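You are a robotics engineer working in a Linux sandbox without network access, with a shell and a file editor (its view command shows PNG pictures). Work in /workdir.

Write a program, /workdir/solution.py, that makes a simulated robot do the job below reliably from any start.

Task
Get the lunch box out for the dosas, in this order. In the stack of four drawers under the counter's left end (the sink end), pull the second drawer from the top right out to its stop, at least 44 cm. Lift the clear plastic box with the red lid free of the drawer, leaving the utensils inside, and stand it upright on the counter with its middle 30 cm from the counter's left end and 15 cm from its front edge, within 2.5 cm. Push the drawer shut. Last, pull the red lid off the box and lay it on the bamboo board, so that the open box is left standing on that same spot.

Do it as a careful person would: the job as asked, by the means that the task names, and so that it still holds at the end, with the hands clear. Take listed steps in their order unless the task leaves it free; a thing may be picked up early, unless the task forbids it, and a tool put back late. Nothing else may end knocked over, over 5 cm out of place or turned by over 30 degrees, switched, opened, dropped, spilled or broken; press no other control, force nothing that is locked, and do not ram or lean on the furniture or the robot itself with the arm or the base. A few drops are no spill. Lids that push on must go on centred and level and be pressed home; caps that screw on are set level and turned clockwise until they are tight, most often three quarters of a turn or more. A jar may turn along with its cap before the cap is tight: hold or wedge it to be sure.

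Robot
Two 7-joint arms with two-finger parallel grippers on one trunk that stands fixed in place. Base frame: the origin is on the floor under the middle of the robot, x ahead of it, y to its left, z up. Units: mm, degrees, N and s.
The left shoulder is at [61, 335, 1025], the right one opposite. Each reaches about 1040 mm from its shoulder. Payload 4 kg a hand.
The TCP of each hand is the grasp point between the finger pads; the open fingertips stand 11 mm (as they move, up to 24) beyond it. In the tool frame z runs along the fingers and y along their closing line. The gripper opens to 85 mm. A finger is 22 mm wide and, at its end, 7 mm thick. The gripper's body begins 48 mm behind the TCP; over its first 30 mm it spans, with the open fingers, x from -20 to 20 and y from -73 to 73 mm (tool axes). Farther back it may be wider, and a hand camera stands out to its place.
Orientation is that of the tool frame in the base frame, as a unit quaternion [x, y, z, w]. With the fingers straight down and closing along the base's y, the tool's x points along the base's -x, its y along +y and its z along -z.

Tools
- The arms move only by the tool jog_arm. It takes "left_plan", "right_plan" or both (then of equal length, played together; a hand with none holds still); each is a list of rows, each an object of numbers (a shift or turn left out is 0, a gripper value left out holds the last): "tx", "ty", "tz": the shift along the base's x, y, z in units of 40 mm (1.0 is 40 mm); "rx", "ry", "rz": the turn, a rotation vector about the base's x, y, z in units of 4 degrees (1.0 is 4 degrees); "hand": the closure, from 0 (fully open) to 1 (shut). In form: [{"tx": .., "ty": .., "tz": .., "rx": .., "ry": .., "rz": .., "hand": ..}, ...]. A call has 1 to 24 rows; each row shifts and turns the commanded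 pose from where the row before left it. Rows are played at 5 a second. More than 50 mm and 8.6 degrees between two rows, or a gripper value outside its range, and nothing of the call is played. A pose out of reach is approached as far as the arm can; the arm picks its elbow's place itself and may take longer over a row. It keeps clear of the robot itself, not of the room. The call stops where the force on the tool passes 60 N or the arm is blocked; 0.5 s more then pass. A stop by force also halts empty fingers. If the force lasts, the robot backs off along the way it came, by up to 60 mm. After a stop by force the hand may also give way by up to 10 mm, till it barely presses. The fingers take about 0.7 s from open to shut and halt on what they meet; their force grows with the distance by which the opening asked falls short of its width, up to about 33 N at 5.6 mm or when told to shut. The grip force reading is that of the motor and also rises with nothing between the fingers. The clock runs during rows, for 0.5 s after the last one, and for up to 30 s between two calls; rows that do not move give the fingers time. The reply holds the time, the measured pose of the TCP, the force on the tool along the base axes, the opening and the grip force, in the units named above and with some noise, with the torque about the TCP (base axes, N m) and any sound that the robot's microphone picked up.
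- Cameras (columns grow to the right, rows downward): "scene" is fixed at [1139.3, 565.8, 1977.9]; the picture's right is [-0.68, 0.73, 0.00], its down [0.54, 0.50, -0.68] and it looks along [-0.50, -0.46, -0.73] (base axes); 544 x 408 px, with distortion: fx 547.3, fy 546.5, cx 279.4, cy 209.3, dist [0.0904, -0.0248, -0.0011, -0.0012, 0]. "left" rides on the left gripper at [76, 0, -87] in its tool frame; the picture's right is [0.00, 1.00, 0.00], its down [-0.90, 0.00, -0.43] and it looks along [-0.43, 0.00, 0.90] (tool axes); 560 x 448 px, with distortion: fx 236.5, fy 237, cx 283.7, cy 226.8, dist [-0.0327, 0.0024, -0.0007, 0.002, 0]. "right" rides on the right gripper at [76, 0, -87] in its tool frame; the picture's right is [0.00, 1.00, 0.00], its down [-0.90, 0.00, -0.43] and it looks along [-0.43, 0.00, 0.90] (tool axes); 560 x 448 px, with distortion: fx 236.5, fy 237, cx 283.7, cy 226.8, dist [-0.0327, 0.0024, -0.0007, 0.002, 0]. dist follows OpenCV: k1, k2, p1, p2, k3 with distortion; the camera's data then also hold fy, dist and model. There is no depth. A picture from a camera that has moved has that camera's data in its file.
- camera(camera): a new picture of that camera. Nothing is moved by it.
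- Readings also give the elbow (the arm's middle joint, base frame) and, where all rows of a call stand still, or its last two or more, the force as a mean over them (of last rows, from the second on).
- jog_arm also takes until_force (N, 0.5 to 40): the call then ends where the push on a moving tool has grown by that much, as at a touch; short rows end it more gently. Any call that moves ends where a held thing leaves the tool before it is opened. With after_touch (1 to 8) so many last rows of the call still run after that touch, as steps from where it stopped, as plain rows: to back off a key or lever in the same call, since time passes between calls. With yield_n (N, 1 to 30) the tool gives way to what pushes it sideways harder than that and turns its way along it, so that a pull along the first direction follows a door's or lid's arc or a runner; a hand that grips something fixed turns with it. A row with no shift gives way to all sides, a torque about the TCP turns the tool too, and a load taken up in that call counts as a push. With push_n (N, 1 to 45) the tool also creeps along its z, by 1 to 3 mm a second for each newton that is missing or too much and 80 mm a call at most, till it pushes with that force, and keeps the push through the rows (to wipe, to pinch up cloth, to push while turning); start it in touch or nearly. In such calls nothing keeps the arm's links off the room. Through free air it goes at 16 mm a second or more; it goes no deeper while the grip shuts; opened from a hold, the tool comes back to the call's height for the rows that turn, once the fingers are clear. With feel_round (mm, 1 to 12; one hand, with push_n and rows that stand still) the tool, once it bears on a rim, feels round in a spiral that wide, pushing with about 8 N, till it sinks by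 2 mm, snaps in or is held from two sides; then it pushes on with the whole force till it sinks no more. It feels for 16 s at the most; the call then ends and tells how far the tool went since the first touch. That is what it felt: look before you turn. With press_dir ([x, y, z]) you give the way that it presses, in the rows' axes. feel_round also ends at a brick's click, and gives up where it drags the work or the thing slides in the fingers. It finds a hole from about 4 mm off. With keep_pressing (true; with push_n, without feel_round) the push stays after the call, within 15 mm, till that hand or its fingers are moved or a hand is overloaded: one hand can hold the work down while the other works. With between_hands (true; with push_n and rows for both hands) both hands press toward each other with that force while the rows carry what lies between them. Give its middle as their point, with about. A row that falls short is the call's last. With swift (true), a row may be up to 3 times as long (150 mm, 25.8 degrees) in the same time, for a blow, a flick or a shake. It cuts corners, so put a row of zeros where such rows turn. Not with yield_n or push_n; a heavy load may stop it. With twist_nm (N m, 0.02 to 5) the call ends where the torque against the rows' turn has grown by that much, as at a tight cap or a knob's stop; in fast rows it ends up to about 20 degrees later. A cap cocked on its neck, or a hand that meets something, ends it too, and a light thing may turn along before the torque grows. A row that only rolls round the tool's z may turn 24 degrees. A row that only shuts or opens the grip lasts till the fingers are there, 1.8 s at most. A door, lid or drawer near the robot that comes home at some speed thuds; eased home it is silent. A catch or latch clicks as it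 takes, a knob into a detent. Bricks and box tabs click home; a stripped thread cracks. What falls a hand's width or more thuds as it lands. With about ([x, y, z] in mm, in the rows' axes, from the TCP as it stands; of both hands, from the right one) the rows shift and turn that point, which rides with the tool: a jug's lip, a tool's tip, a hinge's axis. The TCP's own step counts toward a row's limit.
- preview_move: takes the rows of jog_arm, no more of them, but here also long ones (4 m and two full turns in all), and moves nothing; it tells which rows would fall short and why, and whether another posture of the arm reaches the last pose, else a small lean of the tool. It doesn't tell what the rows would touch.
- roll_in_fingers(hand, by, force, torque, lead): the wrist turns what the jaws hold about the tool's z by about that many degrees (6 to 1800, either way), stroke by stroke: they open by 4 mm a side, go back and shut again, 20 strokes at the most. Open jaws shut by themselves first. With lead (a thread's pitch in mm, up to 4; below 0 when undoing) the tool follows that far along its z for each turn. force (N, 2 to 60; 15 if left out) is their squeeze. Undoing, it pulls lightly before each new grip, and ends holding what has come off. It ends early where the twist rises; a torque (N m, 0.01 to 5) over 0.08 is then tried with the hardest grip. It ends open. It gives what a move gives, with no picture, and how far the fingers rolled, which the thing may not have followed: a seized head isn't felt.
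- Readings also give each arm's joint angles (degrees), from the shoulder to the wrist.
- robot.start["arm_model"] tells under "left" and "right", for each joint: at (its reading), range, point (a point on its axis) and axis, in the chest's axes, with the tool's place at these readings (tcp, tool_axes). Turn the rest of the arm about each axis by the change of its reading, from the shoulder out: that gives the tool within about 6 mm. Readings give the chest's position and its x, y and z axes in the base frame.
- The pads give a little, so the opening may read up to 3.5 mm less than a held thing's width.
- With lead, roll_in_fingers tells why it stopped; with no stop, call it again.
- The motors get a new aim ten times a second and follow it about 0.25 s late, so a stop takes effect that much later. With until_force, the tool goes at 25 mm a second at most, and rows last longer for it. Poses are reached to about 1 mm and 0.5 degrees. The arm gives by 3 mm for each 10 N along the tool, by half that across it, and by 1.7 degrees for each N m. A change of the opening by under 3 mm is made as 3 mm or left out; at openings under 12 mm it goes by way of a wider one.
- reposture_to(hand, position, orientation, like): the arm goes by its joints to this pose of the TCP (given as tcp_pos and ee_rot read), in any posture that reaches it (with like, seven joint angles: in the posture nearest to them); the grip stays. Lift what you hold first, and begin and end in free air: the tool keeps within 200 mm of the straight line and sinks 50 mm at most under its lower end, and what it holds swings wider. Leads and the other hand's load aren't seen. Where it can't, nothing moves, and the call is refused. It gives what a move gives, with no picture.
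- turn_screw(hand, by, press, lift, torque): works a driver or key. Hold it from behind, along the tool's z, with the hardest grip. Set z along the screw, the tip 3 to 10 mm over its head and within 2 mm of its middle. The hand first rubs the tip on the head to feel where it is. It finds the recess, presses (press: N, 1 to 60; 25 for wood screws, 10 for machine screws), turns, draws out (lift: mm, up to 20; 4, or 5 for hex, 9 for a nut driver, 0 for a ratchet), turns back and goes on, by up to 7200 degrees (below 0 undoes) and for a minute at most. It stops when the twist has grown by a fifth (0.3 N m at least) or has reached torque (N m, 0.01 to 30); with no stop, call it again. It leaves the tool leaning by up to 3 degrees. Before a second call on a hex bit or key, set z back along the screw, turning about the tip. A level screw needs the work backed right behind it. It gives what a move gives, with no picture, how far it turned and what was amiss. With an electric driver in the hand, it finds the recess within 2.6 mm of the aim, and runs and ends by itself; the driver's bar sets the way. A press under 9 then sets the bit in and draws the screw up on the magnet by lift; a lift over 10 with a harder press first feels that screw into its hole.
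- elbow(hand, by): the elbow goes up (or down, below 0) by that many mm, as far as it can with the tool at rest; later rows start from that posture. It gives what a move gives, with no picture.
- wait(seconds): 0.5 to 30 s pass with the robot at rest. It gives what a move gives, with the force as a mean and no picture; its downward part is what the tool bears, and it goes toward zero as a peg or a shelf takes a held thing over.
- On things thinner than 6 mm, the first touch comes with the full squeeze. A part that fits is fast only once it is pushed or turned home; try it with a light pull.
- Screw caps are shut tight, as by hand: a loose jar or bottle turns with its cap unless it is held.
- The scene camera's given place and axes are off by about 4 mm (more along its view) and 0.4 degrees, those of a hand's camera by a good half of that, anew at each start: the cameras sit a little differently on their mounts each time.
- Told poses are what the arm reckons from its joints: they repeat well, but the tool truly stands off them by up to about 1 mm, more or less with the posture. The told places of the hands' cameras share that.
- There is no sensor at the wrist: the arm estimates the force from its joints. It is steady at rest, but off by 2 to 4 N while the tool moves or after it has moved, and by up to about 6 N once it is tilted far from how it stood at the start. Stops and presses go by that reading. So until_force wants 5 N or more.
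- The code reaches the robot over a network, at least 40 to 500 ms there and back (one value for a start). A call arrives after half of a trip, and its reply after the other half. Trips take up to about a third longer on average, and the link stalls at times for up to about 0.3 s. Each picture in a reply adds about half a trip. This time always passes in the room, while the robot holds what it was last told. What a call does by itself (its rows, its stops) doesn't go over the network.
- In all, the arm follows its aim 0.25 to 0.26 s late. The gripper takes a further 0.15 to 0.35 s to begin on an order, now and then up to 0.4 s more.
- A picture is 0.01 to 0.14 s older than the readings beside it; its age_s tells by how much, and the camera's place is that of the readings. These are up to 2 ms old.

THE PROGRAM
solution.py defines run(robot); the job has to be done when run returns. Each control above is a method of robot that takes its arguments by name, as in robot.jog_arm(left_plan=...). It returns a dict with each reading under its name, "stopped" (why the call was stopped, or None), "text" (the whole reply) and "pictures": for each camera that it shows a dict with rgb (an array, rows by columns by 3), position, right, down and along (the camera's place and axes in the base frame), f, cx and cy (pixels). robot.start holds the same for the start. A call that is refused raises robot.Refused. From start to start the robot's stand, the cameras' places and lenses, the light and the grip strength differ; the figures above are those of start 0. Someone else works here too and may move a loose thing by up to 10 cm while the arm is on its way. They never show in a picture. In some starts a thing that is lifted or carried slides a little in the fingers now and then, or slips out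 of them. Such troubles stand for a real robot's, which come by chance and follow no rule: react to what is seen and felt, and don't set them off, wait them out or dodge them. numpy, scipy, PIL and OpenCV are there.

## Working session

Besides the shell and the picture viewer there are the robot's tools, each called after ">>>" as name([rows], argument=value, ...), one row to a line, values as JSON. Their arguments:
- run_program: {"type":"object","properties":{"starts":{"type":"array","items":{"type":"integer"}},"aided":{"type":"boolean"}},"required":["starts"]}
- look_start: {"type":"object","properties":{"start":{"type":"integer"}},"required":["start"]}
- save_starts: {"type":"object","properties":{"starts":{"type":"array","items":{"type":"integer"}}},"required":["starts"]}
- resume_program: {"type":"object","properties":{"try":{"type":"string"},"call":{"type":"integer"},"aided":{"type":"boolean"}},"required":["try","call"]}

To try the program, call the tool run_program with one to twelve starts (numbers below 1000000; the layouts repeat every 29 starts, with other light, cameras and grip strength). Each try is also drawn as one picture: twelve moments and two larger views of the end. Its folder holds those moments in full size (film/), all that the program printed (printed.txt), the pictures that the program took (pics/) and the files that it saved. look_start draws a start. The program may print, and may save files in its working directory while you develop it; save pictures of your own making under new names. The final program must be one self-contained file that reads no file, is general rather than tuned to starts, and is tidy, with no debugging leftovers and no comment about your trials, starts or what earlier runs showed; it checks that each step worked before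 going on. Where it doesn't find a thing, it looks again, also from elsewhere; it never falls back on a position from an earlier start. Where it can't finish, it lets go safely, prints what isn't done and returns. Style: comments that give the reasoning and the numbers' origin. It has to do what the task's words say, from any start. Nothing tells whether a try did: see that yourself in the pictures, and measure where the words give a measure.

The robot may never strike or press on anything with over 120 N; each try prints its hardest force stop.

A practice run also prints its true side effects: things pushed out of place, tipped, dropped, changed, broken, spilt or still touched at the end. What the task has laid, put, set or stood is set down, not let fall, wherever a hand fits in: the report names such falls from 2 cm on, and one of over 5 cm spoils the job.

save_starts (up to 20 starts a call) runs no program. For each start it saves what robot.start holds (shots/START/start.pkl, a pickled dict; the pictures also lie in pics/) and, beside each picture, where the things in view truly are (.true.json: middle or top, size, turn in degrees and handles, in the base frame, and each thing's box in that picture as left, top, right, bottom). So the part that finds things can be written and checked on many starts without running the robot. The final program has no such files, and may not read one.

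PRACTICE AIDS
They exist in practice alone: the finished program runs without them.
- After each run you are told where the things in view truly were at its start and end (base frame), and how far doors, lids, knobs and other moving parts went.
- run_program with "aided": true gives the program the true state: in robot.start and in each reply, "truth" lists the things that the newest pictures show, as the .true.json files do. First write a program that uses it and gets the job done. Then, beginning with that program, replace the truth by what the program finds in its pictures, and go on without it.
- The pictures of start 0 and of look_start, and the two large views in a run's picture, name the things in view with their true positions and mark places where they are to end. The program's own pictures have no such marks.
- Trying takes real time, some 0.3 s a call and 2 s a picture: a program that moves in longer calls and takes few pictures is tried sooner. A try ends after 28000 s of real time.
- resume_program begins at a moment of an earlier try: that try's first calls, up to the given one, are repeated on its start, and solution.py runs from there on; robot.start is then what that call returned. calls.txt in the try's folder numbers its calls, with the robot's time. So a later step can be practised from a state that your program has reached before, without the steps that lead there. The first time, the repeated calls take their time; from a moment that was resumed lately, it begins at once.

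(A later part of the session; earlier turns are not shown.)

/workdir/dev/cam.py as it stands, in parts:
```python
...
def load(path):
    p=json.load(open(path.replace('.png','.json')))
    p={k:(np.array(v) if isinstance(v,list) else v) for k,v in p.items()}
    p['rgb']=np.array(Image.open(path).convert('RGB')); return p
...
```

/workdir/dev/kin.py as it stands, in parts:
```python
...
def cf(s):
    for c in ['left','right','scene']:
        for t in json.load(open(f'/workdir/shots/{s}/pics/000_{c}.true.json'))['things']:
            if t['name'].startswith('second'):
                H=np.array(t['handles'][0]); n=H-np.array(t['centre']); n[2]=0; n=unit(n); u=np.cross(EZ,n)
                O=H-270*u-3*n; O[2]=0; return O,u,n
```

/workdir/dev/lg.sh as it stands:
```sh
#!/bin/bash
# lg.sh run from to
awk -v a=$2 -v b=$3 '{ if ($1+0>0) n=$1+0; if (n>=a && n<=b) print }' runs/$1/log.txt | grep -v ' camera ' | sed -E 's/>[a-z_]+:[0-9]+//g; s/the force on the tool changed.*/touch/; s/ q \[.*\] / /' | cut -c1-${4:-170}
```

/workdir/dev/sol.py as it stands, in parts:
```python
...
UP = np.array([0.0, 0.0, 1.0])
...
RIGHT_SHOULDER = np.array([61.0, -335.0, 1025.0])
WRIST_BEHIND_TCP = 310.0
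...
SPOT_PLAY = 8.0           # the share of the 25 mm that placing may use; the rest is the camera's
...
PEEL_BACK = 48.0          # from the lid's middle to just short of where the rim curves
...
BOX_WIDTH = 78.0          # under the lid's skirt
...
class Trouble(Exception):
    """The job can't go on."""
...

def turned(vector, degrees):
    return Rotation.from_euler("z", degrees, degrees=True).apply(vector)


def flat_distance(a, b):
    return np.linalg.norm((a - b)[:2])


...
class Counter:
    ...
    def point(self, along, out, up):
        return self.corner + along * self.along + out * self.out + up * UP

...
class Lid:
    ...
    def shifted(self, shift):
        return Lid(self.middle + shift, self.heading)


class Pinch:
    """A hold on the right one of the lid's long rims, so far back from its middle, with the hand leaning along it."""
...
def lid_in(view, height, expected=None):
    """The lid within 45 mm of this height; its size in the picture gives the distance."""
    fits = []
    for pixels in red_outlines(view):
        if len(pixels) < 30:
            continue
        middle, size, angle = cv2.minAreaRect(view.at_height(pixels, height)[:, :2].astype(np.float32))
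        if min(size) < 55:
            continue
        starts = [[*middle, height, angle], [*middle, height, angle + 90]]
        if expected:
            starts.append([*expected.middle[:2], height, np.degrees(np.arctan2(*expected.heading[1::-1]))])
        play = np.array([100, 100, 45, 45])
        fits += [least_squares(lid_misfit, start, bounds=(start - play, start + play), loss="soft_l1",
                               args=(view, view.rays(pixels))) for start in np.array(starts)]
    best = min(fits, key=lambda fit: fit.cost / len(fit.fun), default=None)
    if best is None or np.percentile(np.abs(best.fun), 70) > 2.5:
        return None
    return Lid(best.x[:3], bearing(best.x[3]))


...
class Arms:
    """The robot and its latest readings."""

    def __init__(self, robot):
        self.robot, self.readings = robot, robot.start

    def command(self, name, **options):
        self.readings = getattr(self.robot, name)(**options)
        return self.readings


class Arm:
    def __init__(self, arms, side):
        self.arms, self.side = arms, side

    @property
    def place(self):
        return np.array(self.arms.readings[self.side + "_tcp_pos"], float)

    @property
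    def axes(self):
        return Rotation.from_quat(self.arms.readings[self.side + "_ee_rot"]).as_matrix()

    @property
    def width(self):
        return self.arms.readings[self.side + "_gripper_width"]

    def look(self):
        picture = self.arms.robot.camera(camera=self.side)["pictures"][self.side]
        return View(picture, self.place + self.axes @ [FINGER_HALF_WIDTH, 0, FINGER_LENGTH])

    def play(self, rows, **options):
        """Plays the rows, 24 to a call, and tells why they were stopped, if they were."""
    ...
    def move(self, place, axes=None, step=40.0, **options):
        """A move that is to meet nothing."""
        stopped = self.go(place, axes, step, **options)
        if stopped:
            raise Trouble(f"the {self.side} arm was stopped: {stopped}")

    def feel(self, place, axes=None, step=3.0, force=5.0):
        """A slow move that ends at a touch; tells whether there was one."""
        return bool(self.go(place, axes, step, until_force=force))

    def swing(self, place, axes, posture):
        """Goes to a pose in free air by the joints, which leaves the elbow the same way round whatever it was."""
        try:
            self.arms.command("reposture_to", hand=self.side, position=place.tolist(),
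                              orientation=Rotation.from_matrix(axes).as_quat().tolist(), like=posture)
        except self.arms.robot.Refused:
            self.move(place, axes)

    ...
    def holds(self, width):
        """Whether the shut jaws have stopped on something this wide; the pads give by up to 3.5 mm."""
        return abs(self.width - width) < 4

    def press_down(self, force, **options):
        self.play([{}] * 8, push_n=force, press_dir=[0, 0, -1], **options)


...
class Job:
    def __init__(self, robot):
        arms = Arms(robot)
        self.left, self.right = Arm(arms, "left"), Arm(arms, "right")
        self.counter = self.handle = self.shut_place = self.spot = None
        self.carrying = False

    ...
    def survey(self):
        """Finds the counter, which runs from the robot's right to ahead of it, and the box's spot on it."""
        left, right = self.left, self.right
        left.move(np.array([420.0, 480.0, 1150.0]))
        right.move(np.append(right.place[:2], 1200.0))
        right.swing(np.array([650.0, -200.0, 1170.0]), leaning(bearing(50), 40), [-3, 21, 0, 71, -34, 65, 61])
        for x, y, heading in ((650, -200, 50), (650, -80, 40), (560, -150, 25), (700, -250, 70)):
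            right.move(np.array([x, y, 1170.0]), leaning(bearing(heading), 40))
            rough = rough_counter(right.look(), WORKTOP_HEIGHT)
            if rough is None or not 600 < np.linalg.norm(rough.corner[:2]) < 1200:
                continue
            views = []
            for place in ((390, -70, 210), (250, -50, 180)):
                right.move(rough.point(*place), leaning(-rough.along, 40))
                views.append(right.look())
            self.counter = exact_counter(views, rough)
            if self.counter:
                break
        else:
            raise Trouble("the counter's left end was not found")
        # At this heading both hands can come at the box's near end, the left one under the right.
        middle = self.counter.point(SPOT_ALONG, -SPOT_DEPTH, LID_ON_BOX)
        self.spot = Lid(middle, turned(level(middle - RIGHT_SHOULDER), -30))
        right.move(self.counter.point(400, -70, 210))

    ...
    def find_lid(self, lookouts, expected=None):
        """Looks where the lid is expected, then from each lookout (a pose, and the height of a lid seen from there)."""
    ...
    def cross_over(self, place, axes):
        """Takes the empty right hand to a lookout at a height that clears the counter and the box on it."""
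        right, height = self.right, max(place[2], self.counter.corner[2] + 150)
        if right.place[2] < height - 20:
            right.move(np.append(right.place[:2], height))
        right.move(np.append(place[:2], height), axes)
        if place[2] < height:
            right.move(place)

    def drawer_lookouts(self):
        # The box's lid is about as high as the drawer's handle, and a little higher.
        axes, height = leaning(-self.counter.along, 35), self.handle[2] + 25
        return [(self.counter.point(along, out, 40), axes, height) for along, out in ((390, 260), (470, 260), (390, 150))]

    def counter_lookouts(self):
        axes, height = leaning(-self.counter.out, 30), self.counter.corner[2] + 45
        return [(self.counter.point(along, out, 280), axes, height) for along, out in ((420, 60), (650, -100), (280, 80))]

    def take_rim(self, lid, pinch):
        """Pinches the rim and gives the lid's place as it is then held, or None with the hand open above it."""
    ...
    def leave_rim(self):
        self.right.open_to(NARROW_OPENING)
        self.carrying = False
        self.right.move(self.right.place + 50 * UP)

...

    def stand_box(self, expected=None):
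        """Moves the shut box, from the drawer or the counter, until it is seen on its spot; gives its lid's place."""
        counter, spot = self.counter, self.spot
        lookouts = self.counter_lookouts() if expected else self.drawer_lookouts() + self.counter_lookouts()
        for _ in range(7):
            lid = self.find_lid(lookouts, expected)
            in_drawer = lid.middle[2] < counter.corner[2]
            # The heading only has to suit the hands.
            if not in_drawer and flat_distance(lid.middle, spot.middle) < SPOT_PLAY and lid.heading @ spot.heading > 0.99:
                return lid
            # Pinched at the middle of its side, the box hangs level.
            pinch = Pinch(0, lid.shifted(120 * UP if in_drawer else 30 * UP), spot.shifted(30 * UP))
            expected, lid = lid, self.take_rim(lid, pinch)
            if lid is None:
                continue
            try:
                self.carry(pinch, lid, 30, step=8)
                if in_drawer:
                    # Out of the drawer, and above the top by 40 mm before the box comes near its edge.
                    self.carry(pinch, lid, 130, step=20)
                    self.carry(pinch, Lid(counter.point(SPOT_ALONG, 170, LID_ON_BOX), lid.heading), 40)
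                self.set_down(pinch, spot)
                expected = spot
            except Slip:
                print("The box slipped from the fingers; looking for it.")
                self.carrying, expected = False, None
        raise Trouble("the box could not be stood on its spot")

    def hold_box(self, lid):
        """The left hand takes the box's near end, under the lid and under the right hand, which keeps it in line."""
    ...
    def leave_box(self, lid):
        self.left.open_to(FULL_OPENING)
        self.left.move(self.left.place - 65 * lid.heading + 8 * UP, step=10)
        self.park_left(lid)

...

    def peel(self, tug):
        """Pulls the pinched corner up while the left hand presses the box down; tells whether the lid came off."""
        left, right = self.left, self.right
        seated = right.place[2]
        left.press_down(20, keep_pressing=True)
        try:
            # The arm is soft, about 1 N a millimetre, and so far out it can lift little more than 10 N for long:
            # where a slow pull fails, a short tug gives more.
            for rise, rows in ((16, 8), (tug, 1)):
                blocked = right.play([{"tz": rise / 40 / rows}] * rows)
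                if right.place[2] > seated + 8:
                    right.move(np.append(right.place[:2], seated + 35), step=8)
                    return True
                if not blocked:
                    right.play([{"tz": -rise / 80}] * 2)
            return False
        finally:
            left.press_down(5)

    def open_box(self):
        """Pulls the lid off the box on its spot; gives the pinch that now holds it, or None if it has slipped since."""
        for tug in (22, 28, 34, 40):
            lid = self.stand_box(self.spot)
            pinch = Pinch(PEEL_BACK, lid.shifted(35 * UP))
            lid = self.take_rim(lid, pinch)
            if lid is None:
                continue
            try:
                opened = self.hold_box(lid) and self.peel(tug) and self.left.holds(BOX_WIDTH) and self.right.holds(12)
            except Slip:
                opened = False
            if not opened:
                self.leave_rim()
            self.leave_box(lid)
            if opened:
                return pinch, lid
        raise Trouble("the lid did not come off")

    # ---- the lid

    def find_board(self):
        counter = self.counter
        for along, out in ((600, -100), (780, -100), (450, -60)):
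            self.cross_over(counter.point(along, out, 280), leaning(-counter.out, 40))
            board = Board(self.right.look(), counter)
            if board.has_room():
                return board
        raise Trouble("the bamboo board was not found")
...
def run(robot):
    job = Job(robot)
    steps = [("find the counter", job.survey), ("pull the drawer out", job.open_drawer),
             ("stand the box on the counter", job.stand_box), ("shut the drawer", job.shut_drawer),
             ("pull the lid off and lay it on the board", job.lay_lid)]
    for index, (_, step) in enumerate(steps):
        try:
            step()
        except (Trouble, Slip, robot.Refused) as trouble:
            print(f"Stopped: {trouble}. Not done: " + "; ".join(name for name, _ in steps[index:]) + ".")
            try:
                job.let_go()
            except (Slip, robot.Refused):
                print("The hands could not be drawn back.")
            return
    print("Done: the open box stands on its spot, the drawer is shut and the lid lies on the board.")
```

```bash
cd /workdir; ls runs/024_start126 runs/024_start126/film | head -40; for r in runs/02[34]_*; do grep -E ' R ' $r/log.txt | grep -E 'until_force' | sed -E 's/.* R \[([^]]*)\].*/\1/' | awk -F, -v r=$r '{z[NR]=$3} END{printf "%s box lift %.1f  lid pinch-set %.1f lid lay %.1f\n", r, z[2]-z[1], z[3]-z[2], z[4]-z[3]}'; done; dev/lg.sh 024_start126 60 95
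```

```text
runs/024_start126:
calls.txt
film
film.png
log.txt
pics
printed.txt
solution.py

runs/024_start126/film:
00_0s.png
01_14s.png
02_32s.png
03_52s.png
04_64s.png
05_77s.png
06_89s.png
07_103s.png
08_116s.png
09_138s.png
10_157s.png
11_175s.png
runs/023_start101 box lift 284.9  lid pinch-set -1.1 lid lay -21.4
runs/023_start104 box lift 284.6  lid pinch-set -1.0 lid lay -22.2
runs/023_start110 box lift 284.8  lid pinch-set -1.7 lid lay -21.8
runs/024_start116 box lift 285.1  lid pinch-set -1.8 lid lay -21.0
runs/024_start117 box lift 285.8  lid pinch-set -2.2 lid lay -21.8
runs/024_start118 box lift 284.6  lid pinch-set -1.1 lid lay -22.2
runs/024_start119 box lift 285.3  lid pinch-set -2.1 lid lay -21.7
runs/024_start120 box lift 284.8  lid pinch-set -1.4 lid lay -21.9
runs/024_start121 box lift 284.6  lid pinch-set -1.1 lid lay -21.8
runs/024_start122 box lift 284.9  lid pinch-set -1.4 lid lay -21.1
runs/024_start123 box lift 284.3  lid pinch-set -1.2 lid lay -21.3
runs/024_start124 box lift 285.3  lid pinch-set -1.6 lid lay -21.5
runs/024_start125 box lift 284.9  lid pinch-set -1.8 lid lay 32.0
runs/024_start126 box lift 284.7  lid pinch-set -1.3 lid lay -21.7
runs/024_start127 box lift 284.9  lid pinch-set -1.4 lid lay -21.9
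60 t119 park_left:707 L [541.1, -26.1, 1038.3] F [0.3, -1.1, -0.5] w 84.8 
61 t120 open_to:449 R [551.1, -257.2, 1175.2] F [2.2, 1.5, -2.4] w 33.6 
62 t123 lid_from_above:586 R [674.6, -50.9, 1089.5] F [1.1, 0.6, -2.6] w 33.6 
64 t125 take_rim:624 R [748.2, -101.4, 1042.7] F [0.7, 1.0, -1.0] w 33.6 
66 t126 take_rim:629 R [747.6, -102.7, 1009.1] F [1.3, -0.2, -1.2] w 33.6 
67 t129 take_rim:630 R [747.9, -102.5, 988.9] F [1.1, 1.5, 1.2] w 33.6 {'until_force': 5.0}
      ! ["stopped in row 13 (right hand): touch
68 t130 take_rim:633 R [747.9, -102.6, 989.7] F [0.8, 1.7, 0.3] w 33.6 
69 t132 open_to:449 R [748.0, -102.6, 990.1] F [0.8, 2.0, 0.8] w 12.0 
70 t133 hold_box:693 L [654.9, -41.0, 945.6] F [-0.8, -3.3, -0.2] w 84.8 
71 t134 hold_box:694 L [691.7, -50.4, 923.9] F [-1.5, -1.9, -1.0] w 84.8 
72 t138 hold_box:695 L [751.3, -60.3, 922.7] F [0.4, -0.2, -3.0] w 84.8 {'until_force': 6}
73 t140 open_to:449 L [751.0, -60.2, 923.1] F [-1.0, -0.7, -0.1] w 77.6 
74 t142 press_down:456 L [751.4, -60.3, 922.8] F [-8.1, 3.6, 20.3] w 77.6 {'push_n': 20}
75 t144 peel:718 R [747.6, -102.5, 1006.0] F [3.8, 0.8, -2.2] w 12.0 
      ! ['heard: pop']
76 t146 peel:720 R [747.6, -102.7, 1026.3] F [0.0, 0.5, -2.0] w 12.0 
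77 t149 press_down:456 L [752.4, -61.0, 922.6] F [-0.2, -2.6, 5.8] w 77.6 {'push_n': 5}
78 t150 open_to:449 L [752.3, -60.8, 922.3] F [0.6, -2.6, -2.0] w 85.1 
79 t152 leave_box:703 L [688.0, -49.0, 923.6] F [0.6, -2.3, -1.0] w 85.1 
80 t154 park_left:707 L [544.9, -22.8, 1043.5] F [1.6, -0.4, 0.4] w 85.1 
81 t157 carry:647 R [567.8, -284.0, 1016.7] F [1.7, 0.4, -0.4] w 12.0 
82 t160 carry:647 R [470.8, -515.6, 1098.7] F [1.6, 1.2, -2.2] w 12.0 
84 t164 carry:647 R [660.2, -579.2, 993.2] F [1.8, 2.3, -0.8] w 12.0 
85 t167 set_down:654 R [661.1, -579.6, 967.2] F [0.4, 0.8, 0.4] w 12.0 {'until_force': 5.0}
      ! ["stopped in row 12 (right hand): touch
86 t168 open_to:449 R [662.0, -578.5, 966.9] F [0.8, 0.3, -0.2] w 33.6 
87 t169 leave_rim:643 R [661.3, -578.2, 1016.3] F [1.1, 1.2, -1.0] w 33.6 
88 t170 open_to:449 R [661.1, -578.5, 1017.0] F [0.8, 1.9, -1.9] w 33.6 
89 t172 lid_from_above:586 R [601.4, -514.4, 1065.7] F [1.4, 2.3, -1.6] w 33.6 
91 t173 cross_over:607 R [600.9, -513.9, 1174.9] F [1.4, 1.2, -1.2] w 33.6 
92 t175 cross_over:608 R [550.6, -257.4, 1175.5] F [2.0, 1.8, -2.1] w 33.6 
```

```bash
cd /workdir; python3 - <<'E'
s=open('dev/sol.py').read()
def rep(a,b,n=1):
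    global s
    assert s.count(a)==n,(a,s.count(a))
    s=s.replace(a,b)
rep("[-3, 21, 0, 71, -34, 65, 61]","[-12, 22, -15, 71, -27, 63, 57]")
rep('''    """The robot and its latest readings."""

    def __init__(self, robot):
        self.robot, self.readings = robot, robot.start

    def command(self, name, **options):
        self.readings = getattr(self.robot, name)(**options)
        return self.readings
''','''    """The robot, its latest readings, and whether it has heard the lid come off."""

    def __init__(self, robot):
        self.robot, self.readings, self.heard_pop = robot, robot.start, False

    def command(self, name, **options):
        self.readings = getattr(self.robot, name)(**options)
        self.heard_pop |= any(line.startswith("heard") and "pop" in line for line in self.readings["text"].splitlines())
        return self.readings
''')
rep('''    def look(self):
''','''    @property
    def angles(self):
        return self.arms.readings[self.side + "_joint angles"]

    def look(self):
''')
rep('''        job = Job(robot)''','',0)
rep('''        arms = Arms(robot)
        self.left, self.right = Arm(arms, "left"), Arm(arms, "right")
''','''        self.arms = Arms(robot)
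        self.left, self.right = Arm(self.arms, "left"), Arm(self.arms, "right")
''')
rep('''        right.move(np.append(place[:2], height), axes)
        if place[2] < height:
''','''        right.move(np.append(place[:2], height), axes)
        # Near the trunk the upper arm stands upright, and the joints at its two ends drift apart. Left alone, the
        # elbow would fold inward in time and the shoulder would reach its limit.
        if abs(right.angles[2] + 10) > 30:
            wrist = right.place - WRIST_BEHIND_TCP * right.axes[:, 2] - RIGHT_SHOULDER
            right.swing(right.place, right.axes, [azimuth(wrist) - 10, 15, -10, *right.angles[3:]])
        if place[2] < height:
''')
rep('''def turned(vector, degrees):''','''def azimuth(vector):
    return float(np.degrees(np.arctan2(vector[1], vector[0])))


def turned(vector, degrees):''')
rep("np.degrees(np.arctan2(*expected.heading[1::-1]))","azimuth(expected.heading)")
rep('''        return [(self.counter.point(along, out, 280), axes, height) for along, out in ((420, 60), (650, -100), (280, 80))]''',
'''        places = ((420, 20, 260), (620, -120, 280), (320, 0, 200))
        return [(self.counter.point(*place), axes, height) for place in places]''')
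rep('''    def stand_box(self, expected=None):''','''    def on_spot(self, lid):
        """Whether the lid lies at the box's height, on the spot, and at a heading that suits the hands."""
        return (abs(lid.middle[2] - self.spot.middle[2]) < 20 and flat_distance(lid.middle, self.spot.middle) < SPOT_PLAY
                and lid.heading @ self.spot.heading > 0.99)

    def stand_box(self, expected=None):''')
rep('''            in_drawer = lid.middle[2] < counter.corner[2]
            # The heading only has to suit the hands.
            if not in_drawer and flat_distance(lid.middle, spot.middle) < SPOT_PLAY and lid.heading @ spot.heading > 0.99:
                return lid
''','''            if self.on_spot(lid):
                return lid
            in_drawer = lid.middle[2] < counter.corner[2]
''')
a=s.index("    def peel(self, tug):"); b=s.index("    # ---- the lid\n")
s=s[:a]+'''    def peel(self, tug):
        """Pulls the pinched corner up while the left hand presses the box down; tells whether the lid came off."""
        left, right = self.left, self.right
        seated = right.place
        left.press_down(20, keep_pressing=True)
        try:
            # The arm is soft, about 1 N a millimetre, and so far out it can lift little more than 10 N for long:
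            # where a slow pull fails, a short tug gives more.
            for rise, rows in ((16, 8), (tug, 1)):
                blocked = right.play([{"tz": rise / 40 / rows}] * rows)
                if right.place[2] > seated[2] + 8:
                    break
                if not blocked:
                    right.play([{"tz": -rise / 80}] * 2)
            else:
                return False
            if left.holds(BOX_WIDTH):
                right.move(seated + 35 * UP, step=8)
                return right.holds(12)
            # The box has come up with its lid, out of the left hand.
            right.feel(seated - 5 * UP)
            return False
        except Slip:
            return False
        finally:
            left.press_down(5)

    def open_box(self):
        """Pulls the lid off; gives the pinch that now holds it (None if it fell as it came off) and where it was."""
        for tug in (22, 28, 34, 40):
            lid = self.find_lid(self.counter_lookouts(), self.spot)
            if not self.on_spot(lid):
                if self.arms.heard_pop:
                    return None, lid
                lid = self.stand_box(lid)
            pinch = Pinch(PEEL_BACK, lid.shifted(35 * UP))
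            lid = self.take_rim(lid, pinch)
            if lid is None:
                continue
            opened = self.hold_box(lid) and self.peel(tug)
            if not opened:
                self.leave_rim()
            self.leave_box(lid)
            if opened:
                return pinch, lid
        raise Trouble("the lid did not come off")

'''+s[b:]
open('dev/sol.py','w').write(s)
E
cat dev/sol.py dev/proxy.py > solution.py; python3 -c "import ast;ast.parse(open('solution.py').read())"
```

```text
(no output)
```

>>> run_program(starts=[128,129,130,131,132,133,134,135,136,137,154,145])

```text
start 128: the program ran to its end; ended at 170 s after 93 calls; force stops 0; side effects: none; picture: runs/026_start128/film.png
truly, at the start (base frame, mm): second left drawer unit drawer middle [838.0, -236.0, 636.0], slid to 0.0 (shut 0.0, open 475.0); counter front strip top [202.0, -630.0, 900.0], turned -140.0 degrees; water jug middle [845.0, -398.0, 972.0], turned 60.0 degrees; bamboo board middle [621.0, -665.0, 909.0], turned -140.0 degrees
truly, at the end (base frame, mm): second left drawer unit drawer middle [838.0, -236.0, 636.0], slid to -0.0 (shut 0.0, open 475.0); food box middle [753.0, -195.0, 930.0], turned 162.0 degrees; counter front strip top [202.0, -630.0, 900.0], turned -140.0 degrees; water jug middle [845.0, -398.0, 972.0], turned 60.0 degrees; lid middle [621.0, -664.0, 936.0], turned 149.0 degrees; bamboo board middle [621.0, -665.0, 909.0], turned -140.0 degrees; top left drawer unit drawer middle [838.0, -236.0, 780.0], slid to 0.0 (shut 0.0, open 475.0)
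truly, parts that move: second left drawer unit drawer slides from 0 (shut) to 475 (open) mm: 0 at the start, 0 to 475 on the way, -0 at the end; kitchen scale tare button slides from 0 (shut) to 2 (open) mm: -0 at the start, -0 to -0 on the way, -0 at the end; top left drawer unit drawer slides from 0 (shut) to 475 (open) mm: 0 at the start, 0 to 0 on the way, 0 at the end; third left drawer unit drawer slides from 0 (shut) to 475 (open) mm: 0 at the start, 0 to 0 on the way, 0 at the end; left pan cupboard door turns from 0 (shut) to 108 (open) degrees: 0 at the start, 0 to 0 on the way, 0 at the end
Done: the open box stands on its spot, the drawer is shut and the lid lies on the board.
spot [ 752. -190.]

start 129: the program ran to its end; ended at 180 s after 94 calls; force stops 0; side effects: none; picture: runs/026_start129/film.png
truly, at the start (base frame, mm): second left drawer unit drawer middle [881.0, -91.0, 636.0], slid to 0.0 (shut 0.0, open 475.0); counter front strip top [306.0, -571.0, 900.0], turned -131.0 degrees
truly, at the end (base frame, mm): second left drawer unit drawer middle [881.0, -91.0, 636.0], slid to -0.0 (shut 0.0, open 475.0); food box middle [793.0, -49.0, 930.0], turned 171.0 degrees; counter front strip top [306.0, -571.0, 900.0], turned -131.0 degrees; lid middle [721.0, -541.0, 936.0], turned 163.0 degrees; water jug middle [910.0, -250.0, 972.0], turned 69.0 degrees; bamboo board middle [725.0, -546.0, 909.0], turned -131.0 degrees; top left drawer unit drawer middle [881.0, -91.0, 780.0], slid to 0.0 (shut 0.0, open 475.0)
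truly, parts that move: second left drawer unit drawer slides from 0 (shut) to 475 (open) mm: 0 at the start, 0 to 475 on the way, -0 at the end; kitchen scale tare button slides from 0 (shut) to 2 (open) mm: -0 at the start, -0 to -0 on the way, -0 at the end; top left drawer unit drawer slides from 0 (shut) to 475 (open) mm: 0 at the start, 0 to 0 on the way, 0 at the end; third left drawer unit drawer slides from 0 (shut) to 475 (open) mm: 0 at the start, 0 to 0 on the way, 0 at the end; left pan cupboard door turns from 0 (shut) to 108 (open) degrees: 0 at the start, 0 to 0 on the way, 0 at the end
Done: the open box stands on its spot, the drawer is shut and the lid lies on the board.
spot [789. -54.]

start 130: the program ran to its end; ended at 181 s after 94 calls; force stops 0; side effects: none; picture: runs/026_start130/film.png
truly, at the start (base frame, mm): second left drawer unit drawer middle [850.0, -60.0, 636.0], slid to 0.0 (shut 0.0, open 475.0); counter front strip top [264.0, -526.0, 900.0], turned -133.0 degrees
truly, at the end (base frame, mm): second left drawer unit drawer middle [850.0, -60.0, 636.0], slid to 0.5 (shut 0.0, open 475.0); food box middle [760.0, -23.0, 930.0], turned 174.0 degrees; counter front strip top [264.0, -526.0, 900.0], turned -133.0 degrees; lid middle [686.0, -502.0, 936.0], turned 165.0 degrees; water jug middle [876.0, -220.0, 972.0], turned 67.0 degrees; bamboo board middle [684.0, -512.0, 909.0], turned -133.0 degrees; top left drawer unit drawer middle [850.0, -60.0, 780.0], slid to 0.0 (shut 0.0, open 475.0)
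truly, parts that move: second left drawer unit drawer slides from 0 (shut) to 475 (open) mm: 0 at the start, 0 to 475 on the way, 0.5 at the end; kitchen scale tare button slides from 0 (shut) to 2 (open) mm: -0 at the start, -0 to -0 on the way, -0 at the end; top left drawer unit drawer slides from 0 (shut) to 475 (open) mm: 0 at the start, 0 to 0 on the way, 0 at the end; third left drawer unit drawer slides from 0 (shut) to 475 (open) mm: 0 at the start, 0 to 0 on the way, 0 at the end; left pan cupboard door turns from 0 (shut) to 108 (open) degrees: 0 at the start, 0 to 0 on the way, 0 at the end
Done: the open box stands on its spot, the drawer is shut and the lid lies on the board.
spot [757. -22.]

start 131: the program ran to its end; ended at 187 s after 94 calls; force stops 0; side effects: none; picture: runs/026_start131/film.png
truly, at the start (base frame, mm): second left drawer unit drawer middle [879.0, -226.0, 636.0], slid to 0.0 (shut 0.0, open 475.0); counter front strip top [240.0, -616.0, 900.0], turned -140.0 degrees
truly, at the end (base frame, mm): second left drawer unit drawer middle [879.0, -226.0, 636.0], slid to -0.0 (shut 0.0, open 475.0); food box middle [798.0, -179.0, 930.0], turned 162.0 degrees; counter front strip top [240.0, -616.0, 900.0], turned -140.0 degrees; lid middle [660.0, -645.0, 936.0], turned 153.0 degrees; water jug middle [885.0, -388.0, 972.0], turned 60.0 degrees; bamboo board middle [659.0, -654.0, 909.0], turned -140.0 degrees; top left drawer unit drawer middle [879.0, -226.0, 780.0], slid to 0.0 (shut 0.0, open 475.0)
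truly, parts that move: second left drawer unit drawer slides from 0 (shut) to 475 (open) mm: 0 at the start, 0 to 475 on the way, -0 at the end; kitchen scale tare button slides from 0 (shut) to 2 (open) mm: -0 at the start, -0 to -0 on the way, -0 at the end; top left drawer unit drawer slides from 0 (shut) to 475 (open) mm: 0 at the start, 0 to 0 on the way, 0 at the end; third left drawer unit drawer slides from 0 (shut) to 475 (open) mm: 0 at the start, 0 to 0 on the way, 0 at the end; left pan cupboard door turns from 0 (shut) to 108 (open) degrees: 0 at the start, 0 to 0 on the way, 0 at the end; blender speed dial turns from 0 (shut) to 120 (open) degrees: 0 at the start, 0 to 0 on the way, 0 at the end; dial turns from 0 (shut) to 355 (open) degrees: 0 at the start, 0 to 0 on the way, 0 at the end
Done: the open box stands on its spot, the drawer is shut and the lid lies on the board.
spot [ 794. -178.]

start 132: the program ran to its end; ended at 193 s after 93 calls; force stops 0; side effects: none; picture: runs/026_start132/film.png
truly, at the start (base frame, mm): second left drawer unit drawer middle [831.0, -224.0, 636.0], slid to 0.0 (shut 0.0, open 475.0)
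truly, at the end (base frame, mm): second left drawer unit drawer middle [831.0, -224.0, 636.0], slid to 0.0 (shut 0.0, open 475.0); food box middle [746.0, -178.0, 930.0], turned 162.0 degrees; counter front strip top [199.0, -626.0, 900.0], turned -139.0 degrees; lid middle [624.0, -650.0, 936.0], turned 150.0 degrees; water jug middle [839.0, -386.0, 972.0], turned 61.0 degrees; bamboo board middle [618.0, -656.0, 909.0], turned -139.0 degrees; top left drawer unit drawer middle [831.0, -224.0, 780.0], slid to 0.0 (shut 0.0, open 475.0)
truly, parts that move: second left drawer unit drawer slides from 0 (shut) to 475 (open) mm: 0 at the start, 0 to 475 on the way, 0 at the end; kitchen scale tare button slides from 0 (shut) to 2 (open) mm: -0 at the start, -0 to -0 on the way, -0 at the end; top left drawer unit drawer slides from 0 (shut) to 475 (open) mm: 0 at the start, 0 to 0 on the way, 0 at the end; third left drawer unit drawer slides from 0 (shut) to 475 (open) mm: 0 at the start, 0 to 0 on the way, 0 at the end; left pan cupboard door turns from 0 (shut) to 108 (open) degrees: 0 at the start, 0 to 0 on the way, 0 at the end; blender speed dial turns from 0 (shut) to 120 (open) degrees: 0 at the start, 0 to 0 on the way, 0 at the end; dial turns from 0 (shut) to 355 (open) degrees: 0 at the start, 0 to 0 on the way, 0 at the end
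Done: the open box stands on its spot, the drawer is shut and the lid lies on the board.
spot [ 742. -178.]

start 133: the program ran to its end; ended at 178 s after 94 calls; force stops 0; side effects: none; picture: runs/026_start133/film.png
truly, at the start (base frame, mm): second left drawer unit drawer middle [890.0, -29.0, 636.0], slid to 0.0 (shut 0.0, open 475.0); counter front strip top [345.0, -542.0, 900.0], turned -128.0 degrees
truly, at the end (base frame, mm): second left drawer unit drawer middle [890.0, -29.0, 636.0], slid to 0.0 (shut 0.0, open 475.0); food box middle [798.0, 0.0, 930.0], turned 175.0 degrees; counter front strip top [345.0, -542.0, 900.0], turned -128.0 degrees; lid middle [764.0, -485.0, 936.0], turned 168.0 degrees; water jug middle [929.0, -186.0, 972.0], turned 72.0 degrees; bamboo board middle [763.0, -493.0, 909.0], turned -128.0 degrees; top left drawer unit drawer middle [890.0, -29.0, 780.0], slid to 0.0 (shut 0.0, open 475.0)
truly, parts that move: second left drawer unit drawer slides from 0 (shut) to 475 (open) mm: 0 at the start, 0 to 475 on the way, 0 at the end; kitchen scale tare button slides from 0 (shut) to 2 (open) mm: -0 at the start, -0 to -0 on the way, -0 at the end; top left drawer unit drawer slides from 0 (shut) to 475 (open) mm: 0 at the start, 0 to 0 on the way, 0 at the end; third left drawer unit drawer slides from 0 (shut) to 475 (open) mm: 0 at the start, 0 to 0 on the way, 0 at the end; left pan cupboard door turns from 0 (shut) to 108 (open) degrees: 0 at the start, 0 to 0 on the way, 0 at the end
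Done: the open box stands on its spot, the drawer is shut and the lid lies on the board.
spot [795.   1.]

start 134: the program ran to its end; ended at 179 s after 93 calls; force stops 0; side effects: none; picture: runs/026_start134/film.png
truly, at the start (base frame, mm): second left drawer unit drawer middle [831.0, -225.0, 636.0], slid to 0.0 (shut 0.0, open 475.0)
truly, at the end (base frame, mm): second left drawer unit drawer middle [831.0, -225.0, 636.0], slid to -0.0 (shut 0.0, open 475.0); food box middle [747.0, -179.0, 930.0], turned 163.0 degrees; counter front strip top [194.0, -618.0, 900.0], turned -140.0 degrees; water jug middle [837.0, -387.0, 972.0], turned 60.0 degrees; lid middle [606.0, -655.0, 936.0], turned 149.0 degrees; bamboo board middle [612.0, -654.0, 909.0], turned -140.0 degrees; top left drawer unit drawer middle [831.0, -225.0, 780.0], slid to 0.0 (shut 0.0, open 475.0)
truly, parts that move: second left drawer unit drawer slides from 0 (shut) to 475 (open) mm: 0 at the start, 0 to 475 on the way, -0 at the end; kitchen scale tare button slides from 0 (shut) to 2 (open) mm: -0 at the start, -0 to -0 on the way, -0 at the end; top left drawer unit drawer slides from 0 (shut) to 475 (open) mm: 0 at the start, 0 to 0 on the way, 0 at the end; third left drawer unit drawer slides from 0 (shut) to 475 (open) mm: 0 at the start, 0 to 0 on the way, 0 at the end; left pan cupboard door turns from 0 (shut) to 108 (open) degrees: 0 at the start, 0 to 0 on the way, 0 at the end
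Done: the open box stands on its spot, the drawer is shut and the lid lies on the board.
spot [ 744. -179.]

start 135: the program ran to its end; ended at 198 s after 94 calls; force stops 0; side effects: none; picture: runs/026_start135/film.png
truly, at the start (base frame, mm): second left drawer unit drawer middle [892.0, -211.0, 636.0], slid to 0.0 (shut 0.0, open 475.0); counter front strip top [244.0, -586.0, 900.0], turned -141.0 degrees
truly, at the end (base frame, mm): second left drawer unit drawer middle [892.0, -211.0, 636.0], slid to 0.0 (shut 0.0, open 475.0); food box middle [811.0, -159.0, 930.0], turned 162.0 degrees; counter front strip top [244.0, -586.0, 900.0], turned -141.0 degrees; lid middle [660.0, -624.0, 936.0], turned 153.0 degrees; water jug middle [894.0, -373.0, 972.0], turned 59.0 degrees; bamboo board middle [661.0, -634.0, 909.0], turned -141.0 degrees; top left drawer unit drawer middle [892.0, -211.0, 780.0], slid to 0.0 (shut 0.0, open 475.0)
truly, parts that move: second left drawer unit drawer slides from 0 (shut) to 475 (open) mm: 0 at the start, 0 to 475 on the way, 0 at the end; kitchen scale tare button slides from 0 (shut) to 2 (open) mm: -0 at the start, -0 to -0 on the way, -0 at the end; top left drawer unit drawer slides from 0 (shut) to 475 (open) mm: 0 at the start, 0 to 0 on the way, 0 at the end; third left drawer unit drawer slides from 0 (shut) to 475 (open) mm: 0 at the start, 0 to 0 on the way, 0 at the end; left pan cupboard door turns from 0 (shut) to 108 (open) degrees: 0 at the start, 0 to 0 on the way, 0 at the end; dial turns from 0 (shut) to 355 (open) degrees: 0 at the start, 0 to 0 on the way, 0 at the end
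Done: the open box stands on its spot, the drawer is shut and the lid lies on the board.
spot [ 805. -161.]

start 136: the program ran to its end; ended at 191 s after 93 calls; force stops 0; side effects: none; picture: runs/026_start136/film.png
truly, at the start (base frame, mm): second left drawer unit drawer middle [807.0, -286.0, 636.0], slid to 0.0 (shut 0.0, open 475.0); counter front strip top [155.0, -654.0, 900.0], turned -142.0 degrees
truly, at the end (base frame, mm): second left drawer unit drawer middle [807.0, -286.0, 636.0], slid to 0.0 (shut 0.0, open 475.0); food box middle [725.0, -238.0, 930.0], turned 159.0 degrees; counter front strip top [155.0, -654.0, 900.0], turned -142.0 degrees; water jug middle [807.0, -448.0, 972.0], turned 58.0 degrees; lid middle [566.0, -707.0, 936.0], turned 144.0 degrees; bamboo board middle [572.0, -706.0, 909.0], turned -142.0 degrees; top left drawer unit drawer middle [807.0, -286.0, 780.0], slid to 0.0 (shut 0.0, open 475.0)
truly, parts that move: second left drawer unit drawer slides from 0 (shut) to 475 (open) mm: 0 at the start, 0 to 475 on the way, 0 at the end; kitchen scale tare button slides from 0 (shut) to 2 (open) mm: -0 at the start, -0 to -0 on the way, -0 at the end; top left drawer unit drawer slides from 0 (shut) to 475 (open) mm: 0 at the start, 0 to 0 on the way, 0 at the end; third left drawer unit drawer slides from 0 (shut) to 475 (open) mm: 0 at the start, 0 to 0 on the way, 0 at the end; left pan cupboard door turns from 0 (shut) to 108 (open) degrees: 0 at the start, 0 to 0 on the way, 0 at the end; dial turns from 0 (shut) to 355 (open) degrees: 0 at the start, 0 to 0 on the way, 0 at the end
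Done: the open box stands on its spot, the drawer is shut and the lid lies on the board.
spot [ 724. -237.]

start 137: the program ran to its end; ended at 168 s after 93 calls; force stops 0; side effects: none; picture: runs/026_start137/film.png
truly, at the start (base frame, mm): second left drawer unit drawer middle [837.0, -158.0, 636.0], slid to 0.0 (shut 0.0, open 475.0); counter front strip top [231.0, -598.0, 900.0], turned -135.0 degrees
truly, at the end (base frame, mm): second left drawer unit drawer middle [837.0, -158.0, 636.0], slid to 0.0 (shut 0.0, open 475.0); food box middle [746.0, -121.0, 930.0], turned 167.0 degrees; counter front strip top [231.0, -598.0, 900.0], turned -135.0 degrees; lid middle [649.0, -595.0, 936.0], turned 156.0 degrees; water jug middle [855.0, -319.0, 972.0], turned 65.0 degrees; bamboo board middle [651.0, -602.0, 909.0], turned -135.0 degrees; top left drawer unit drawer middle [837.0, -158.0, 780.0], slid to 0.0 (shut 0.0, open 475.0)
truly, parts that move: second left drawer unit drawer slides from 0 (shut) to 475 (open) mm: 0 at the start, 0 to 475 on the way, 0 at the end; kitchen scale tare button slides from 0 (shut) to 2 (open) mm: -0 at the start, -0 to -0 on the way, -0 at the end; top left drawer unit drawer slides from 0 (shut) to 475 (open) mm: 0 at the start, 0 to 0 on the way, 0 at the end; third left drawer unit drawer slides from 0 (shut) to 475 (open) mm: 0 at the start, 0 to 0 on the way, 0 at the end; left pan cupboard door turns from 0 (shut) to 108 (open) degrees: 0 at the start, 0 to 0 on the way, 0 at the end
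Done: the open box stands on its spot, the drawer is shut and the lid lies on the board.
spot [ 744. -119.]

start 154: the program ran to its end; ended at 170 s after 94 calls; force stops 0; side effects: none; picture: runs/026_start154/film.png
truly, at the start (base frame, mm): second left drawer unit drawer middle [848.0, -259.0, 636.0], slid to 0.0 (shut 0.0, open 475.0)
truly, at the end (base frame, mm): second left drawer unit drawer middle [848.0, -259.0, 636.0], slid to 0.0 (shut 0.0, open 475.0); food box middle [768.0, -211.0, 930.0], turned 159.0 degrees; counter front strip top [206.0, -643.0, 900.0], turned -140.0 degrees; water jug middle [853.0, -420.0, 972.0], turned 60.0 degrees; lid middle [631.0, -676.0, 936.0], turned 149.0 degrees; bamboo board middle [624.0, -684.0, 909.0], turned -140.0 degrees; top left drawer unit drawer middle [848.0, -259.0, 780.0], slid to 0.0 (shut 0.0, open 475.0)
truly, parts that move: second left drawer unit drawer slides from 0 (shut) to 475 (open) mm: 0 at the start, 0 to 475 on the way, 0 at the end; kitchen scale tare button slides from 0 (shut) to 2 (open) mm: -0 at the start, -0 to -0 on the way, -0 at the end; top left drawer unit drawer slides from 0 (shut) to 475 (open) mm: 0 at the start, 0 to 0 on the way, 0 at the end; third left drawer unit drawer slides from 0 (shut) to 475 (open) mm: 0 at the start, 0 to 0 on the way, 0 at the end; left pan cupboard door turns from 0 (shut) to 108 (open) degrees: 0 at the start, 0 to 0 on the way, 0 at the end
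Done: the open box stands on its spot, the drawer is shut and the lid lies on the board.
spot [ 764. -208.]

start 145: the program ran to its end; ended at 160 s after 93 calls; force stops 0; side effects: none; picture: runs/026_start145/film.png
truly, at the start (base frame, mm): second left drawer unit drawer middle [829.0, -261.0, 636.0], slid to 0.0 (shut 0.0, open 475.0); counter front strip top [178.0, -631.0, 900.0], turned -142.0 degrees
truly, at the end (base frame, mm): second left drawer unit drawer middle [829.0, -261.0, 636.0], slid to 0.0 (shut 0.0, open 475.0); food box middle [750.0, -209.0, 930.0], turned 160.0 degrees; counter front strip top [178.0, -631.0, 900.0], turned -142.0 degrees; water jug middle [829.0, -423.0, 972.0], turned 58.0 degrees; lid middle [595.0, -681.0, 936.0], turned 146.0 degrees; bamboo board middle [595.0, -682.0, 909.0], turned -142.0 degrees; top left drawer unit drawer middle [829.0, -261.0, 780.0], slid to 0.0 (shut 0.0, open 475.0)
truly, parts that move: second left drawer unit drawer slides from 0 (shut) to 475 (open) mm: 0 at the start, 0 to 475 on the way, 0 at the end; kitchen scale tare button slides from 0 (shut) to 2 (open) mm: -0 at the start, -0 to -0 on the way, -0 at the end; top left drawer unit drawer slides from 0 (shut) to 475 (open) mm: 0 at the start, 0 to 0 on the way, 0 at the end; third left drawer unit drawer slides from 0 (shut) to 475 (open) mm: 0 at the start, 0 to 0 on the way, 0 at the end; left pan cupboard door turns from 0 (shut) to 108 (open) degrees: 0 at the start, 0 to 0 on the way, 0 at the end; dial turns from 0 (shut) to 355 (open) degrees: 0 at the start, 0 to 0 on the way, 0 at the end
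Done: the open box stands on its spot, the drawer is shut and the lid lies on the board.
spot [ 746. -207.]
```

```bash
cd /workdir; cat > dev/err.py <<'E'
import sys; sys.path.insert(0,'dev')
from kin import *
def err(s,x,y):
    O,u,n=cf(s%29); d=np.array([x,y,0])-O
    return d@u-300,-d@n-150
if __name__=='__main__':
    a=[int(v) for v in sys.argv[1:]]
    for s,x,y in zip(a[::3],a[1::3],a[2::3]):
        try:
            e=err(s,x,y); print(s,'along %+.0f depth %+.0f  |%.0f|'%(*e,np.hypot(*e)))
        except Exception as ex: print(s,ex)
E
python3 dev/err.py 128 753 -195 129 793 -49 130 760 -23 131 798 -179 132 746 -178 133 798 0 134 747 -179 135 811 -159 136 725 -238 137 746 -121 154 768 -211 145 750 -209
for r in runs/026_*; do grep -E ' R ' $r/log.txt | sed -E 's/.* q \[([^]]*)\].*/\1/' | awk -F, -v r=$r 'NR>1{ if(NR==2){a=b=$1;c=d=$2;e=f=$3;g=$4}; a=$1<a?$1:a;b=$1>b?$1:b;c=$2<c?$2:c;e=$3<e?$3:e;f=$3>f?$3:f;g=$4<g?$4:g} END{print r,"q1",a+0,b+0,"q2min",c+0,"q3",e+0,f+0,"q4min",g+0}'; grep -c 'swing.*cross_over' $r/log.txt; grep -h 'out of reach\|REFUSED' $r/log.txt; done | paste - -
```

```text
128 along +8 depth +6  |10|
129 along -3 depth -1  |3|
130 along +4 depth +1  |4|
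131 along +2 depth +4  |5|
132 along +4 depth +2  |4|
133 along +4 depth +2  |4|
134 along +4 depth +3  |5|
135 along +0 depth +1  |1|
136 along +5 depth +5  |7|
137 along +9 depth +2  |9|
154 along +1 depth +4  |4|
145 along -0 depth +3  |3|
runs/026_start128 q1 -27 60 q2min -3 q3 -32 16 q4min 54	0
runs/026_start129 q1 -34 62 q2min 4 q3 -19 26 q4min 23	1
runs/026_start130 q1 -23 67 q2min -3 q3 -17 21 q4min 31	1
runs/026_start131 q1 -46 56 q2min 2 q3 -25 22 q4min 37	1
runs/026_start132 q1 -22 64 q2min -4 q3 -22 25 q4min 55	0
runs/026_start133 q1 -25 64 q2min 7 q3 -15 30 q4min 24	1
runs/026_start134 q1 -22 64 q2min -5 q3 -22 26 q4min 55	0
runs/026_start135 q1 -36 56 q2min 0 q3 -17 23 q4min 29	1
runs/026_start136 q1 -28 66 q2min -6 q3 -31 25 q4min 63	0
runs/026_start137 q1 -19 65 q2min -4 q3 -25 20 q4min 50	0
runs/026_start145 q1 -22 63 q2min -5 q3 -18 31 q4min 56	0
runs/026_start154 q1 -50 60 q2min 0 q3 -31 21 q4min 51	1
```

View /workdir/runs/026_start154/film.png

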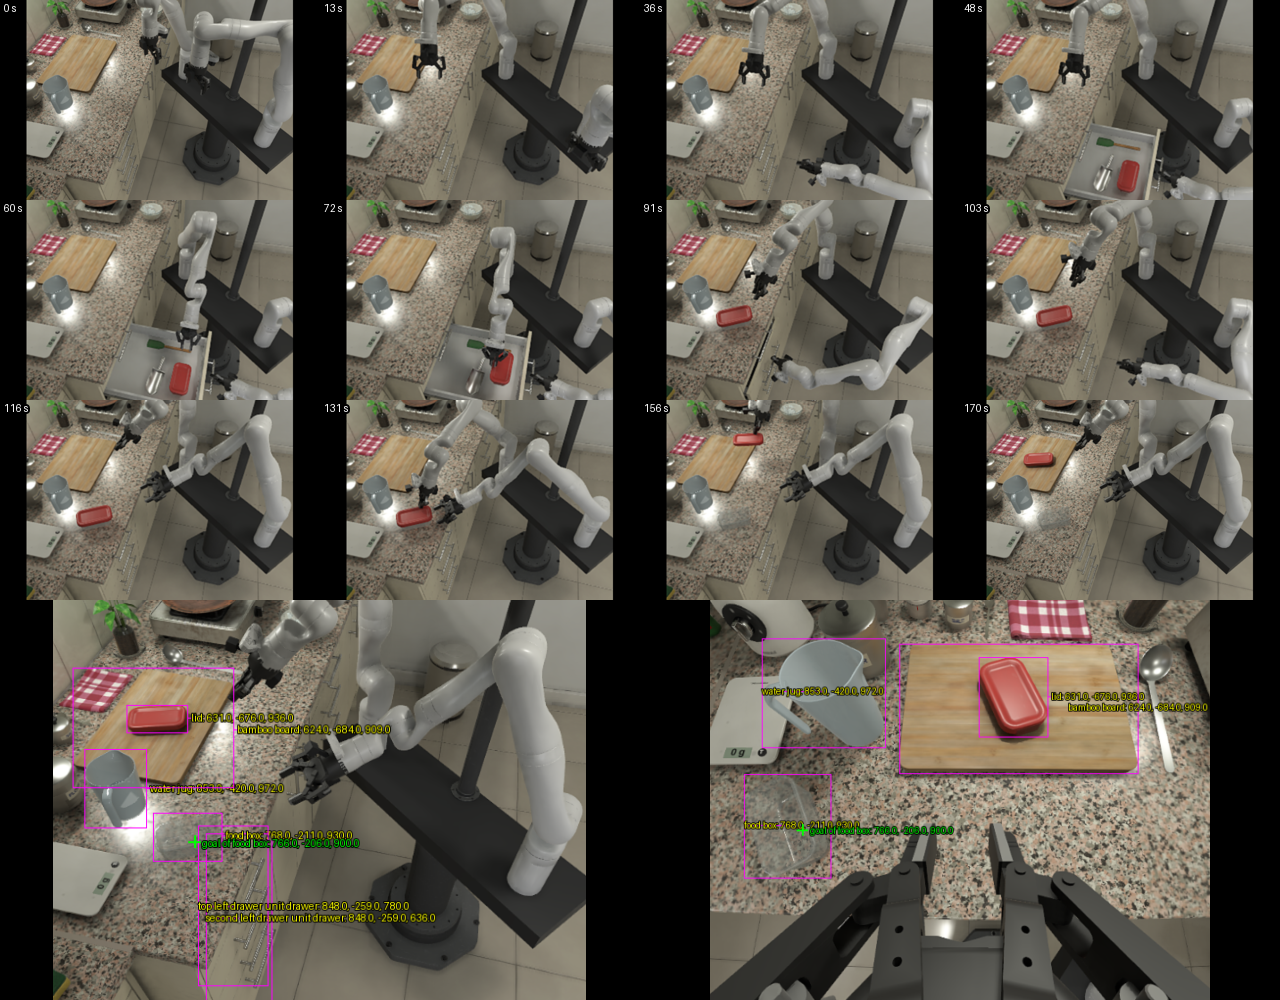

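```bash
cd /workdir
python3 - <<'E'
import pickle
for s in (0,29,1,30,9,38):
    d=pickle.load(open(f'/workdir/shots/{s}/start.pkl','rb')); print(s,d['right_tcp_pos'],d['left_tcp_pos'], [k for k in d if not k.startswith(('left','right'))] if s==0 else '')
E
grep -n "self.carry\|def \(carry\|set_down\|lay_lid\|stand_box\|peel\)" dev/sol.py; head -3 runs/026_start154/log.txt; head -5 runs/026_start154/calls.txt | cut -c1-200
```

```text
0 [327.3, -185.5, 1190.0] [445.3, 114.7, 1120.4] ['stopped', 'text', 'time', 'chest position', 'chest axes', 'pictures', 'arm_model']
29 [378.6, -262.0, 1118.9] [370.3, 64.3, 1146.1] 
1 [347.6, -143.5, 1201.4] [350.8, 135.5, 1155.1] 
30 [349.5, -141.0, 1172.8] [439.0, 137.8, 1112.4] 
9 [431.7, -330.5, 1124.6] [455.8, 59.6, 1177.2] 
38 [390.0, -243.4, 1141.5] [446.0, 112.7, 1073.2] 
475:        self.carrying = False
657:        self.carrying = False
660:    def carry(self, pinch, lid, above=0.0, step=25.0):
661:        self.carrying = True
666:    def set_down(self, pinch, lid):
668:        self.carry(pinch, lid, 30)
680:    def stand_box(self, expected=None):
695:                self.carry(pinch, lid, 30, step=8)
698:                    self.carry(pinch, lid, 130, step=20)
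699:                    self.carry(pinch, Lid(counter.point(SPOT_ALONG, 170, LID_ON_BOX), lid.heading), 40)
704:                self.carrying, expected = False, None
728:    def peel(self, tug):
786:    def lay_lid(self):
800:                    self.carry(pinch, Lid(counter.point(along - 150, -150, 95), unit(lid.heading + heading)))
802:                    self.carry(pinch, Lid(board.middle - 200 * heading, heading), 160)
810:                self.carrying, expected = False, None
818:                self.carry(pinch, held, 60, step=10)
827:        if self.carrying:
1 t4 survey:482 L [420.2, 479.4, 1149.9] F [1.3, 0.8, 0.6] w 85.1 q [-70, 27, -82, 74, 28, 100, 175] 
2 t6 survey:483 R [399.3, -229.1, 1200.2] F [0.0, 1.3, -1.4] w 85.1 q [135, -25, 83, 73, 26, 108, 136] 
3 t13 swing:452>survey:484 R [649.9, -199.9, 1170.0] F [-0.9, 1.5, -0.9] w 85.1 q [-12, 22, -15, 71, -27, 63, 57] 
1 4.5 s jog_arm
2 5.5 s jog_arm
3 12.8 s reposture_to
4 13.6 s jog_arm
5 13.7 s camera
```

>>> save_starts(starts=[200,201,202,203,204,205,206,207,208,209,210,211])

```text
shots/200: start.pkl, pics/000_scene.true.json, pics/000_right.true.json, pics/000_left.true.json
shots/201: start.pkl, pics/000_scene.true.json, pics/000_right.true.json, pics/000_left.true.json
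shots/202: start.pkl, pics/000_scene.true.json, pics/000_right.true.json, pics/000_left.true.json
shots/203: start.pkl, pics/000_scene.true.json, pics/000_right.true.json, pics/000_left.true.json
shots/204: start.pkl, pics/000_scene.true.json, pics/000_right.true.json, pics/000_left.true.json
shots/205: start.pkl, pics/000_scene.true.json, pics/000_right.true.json, pics/000_left.true.json
shots/206: start.pkl, pics/000_scene.true.json, pics/000_right.true.json, pics/000_left.true.json
shots/207: start.pkl, pics/000_scene.true.json, pics/000_right.true.json, pics/000_left.true.json
shots/208: start.pkl, pics/000_scene.true.json, pics/000_right.true.json, pics/000_left.true.json
shots/209: start.pkl, pics/000_scene.true.json, pics/000_right.true.json, pics/000_left.true.json
shots/210: start.pkl, pics/000_scene.true.json, pics/000_right.true.json, pics/000_left.true.json
shots/211: start.pkl, pics/000_scene.true.json, pics/000_right.true.json, pics/000_left.true.json
```

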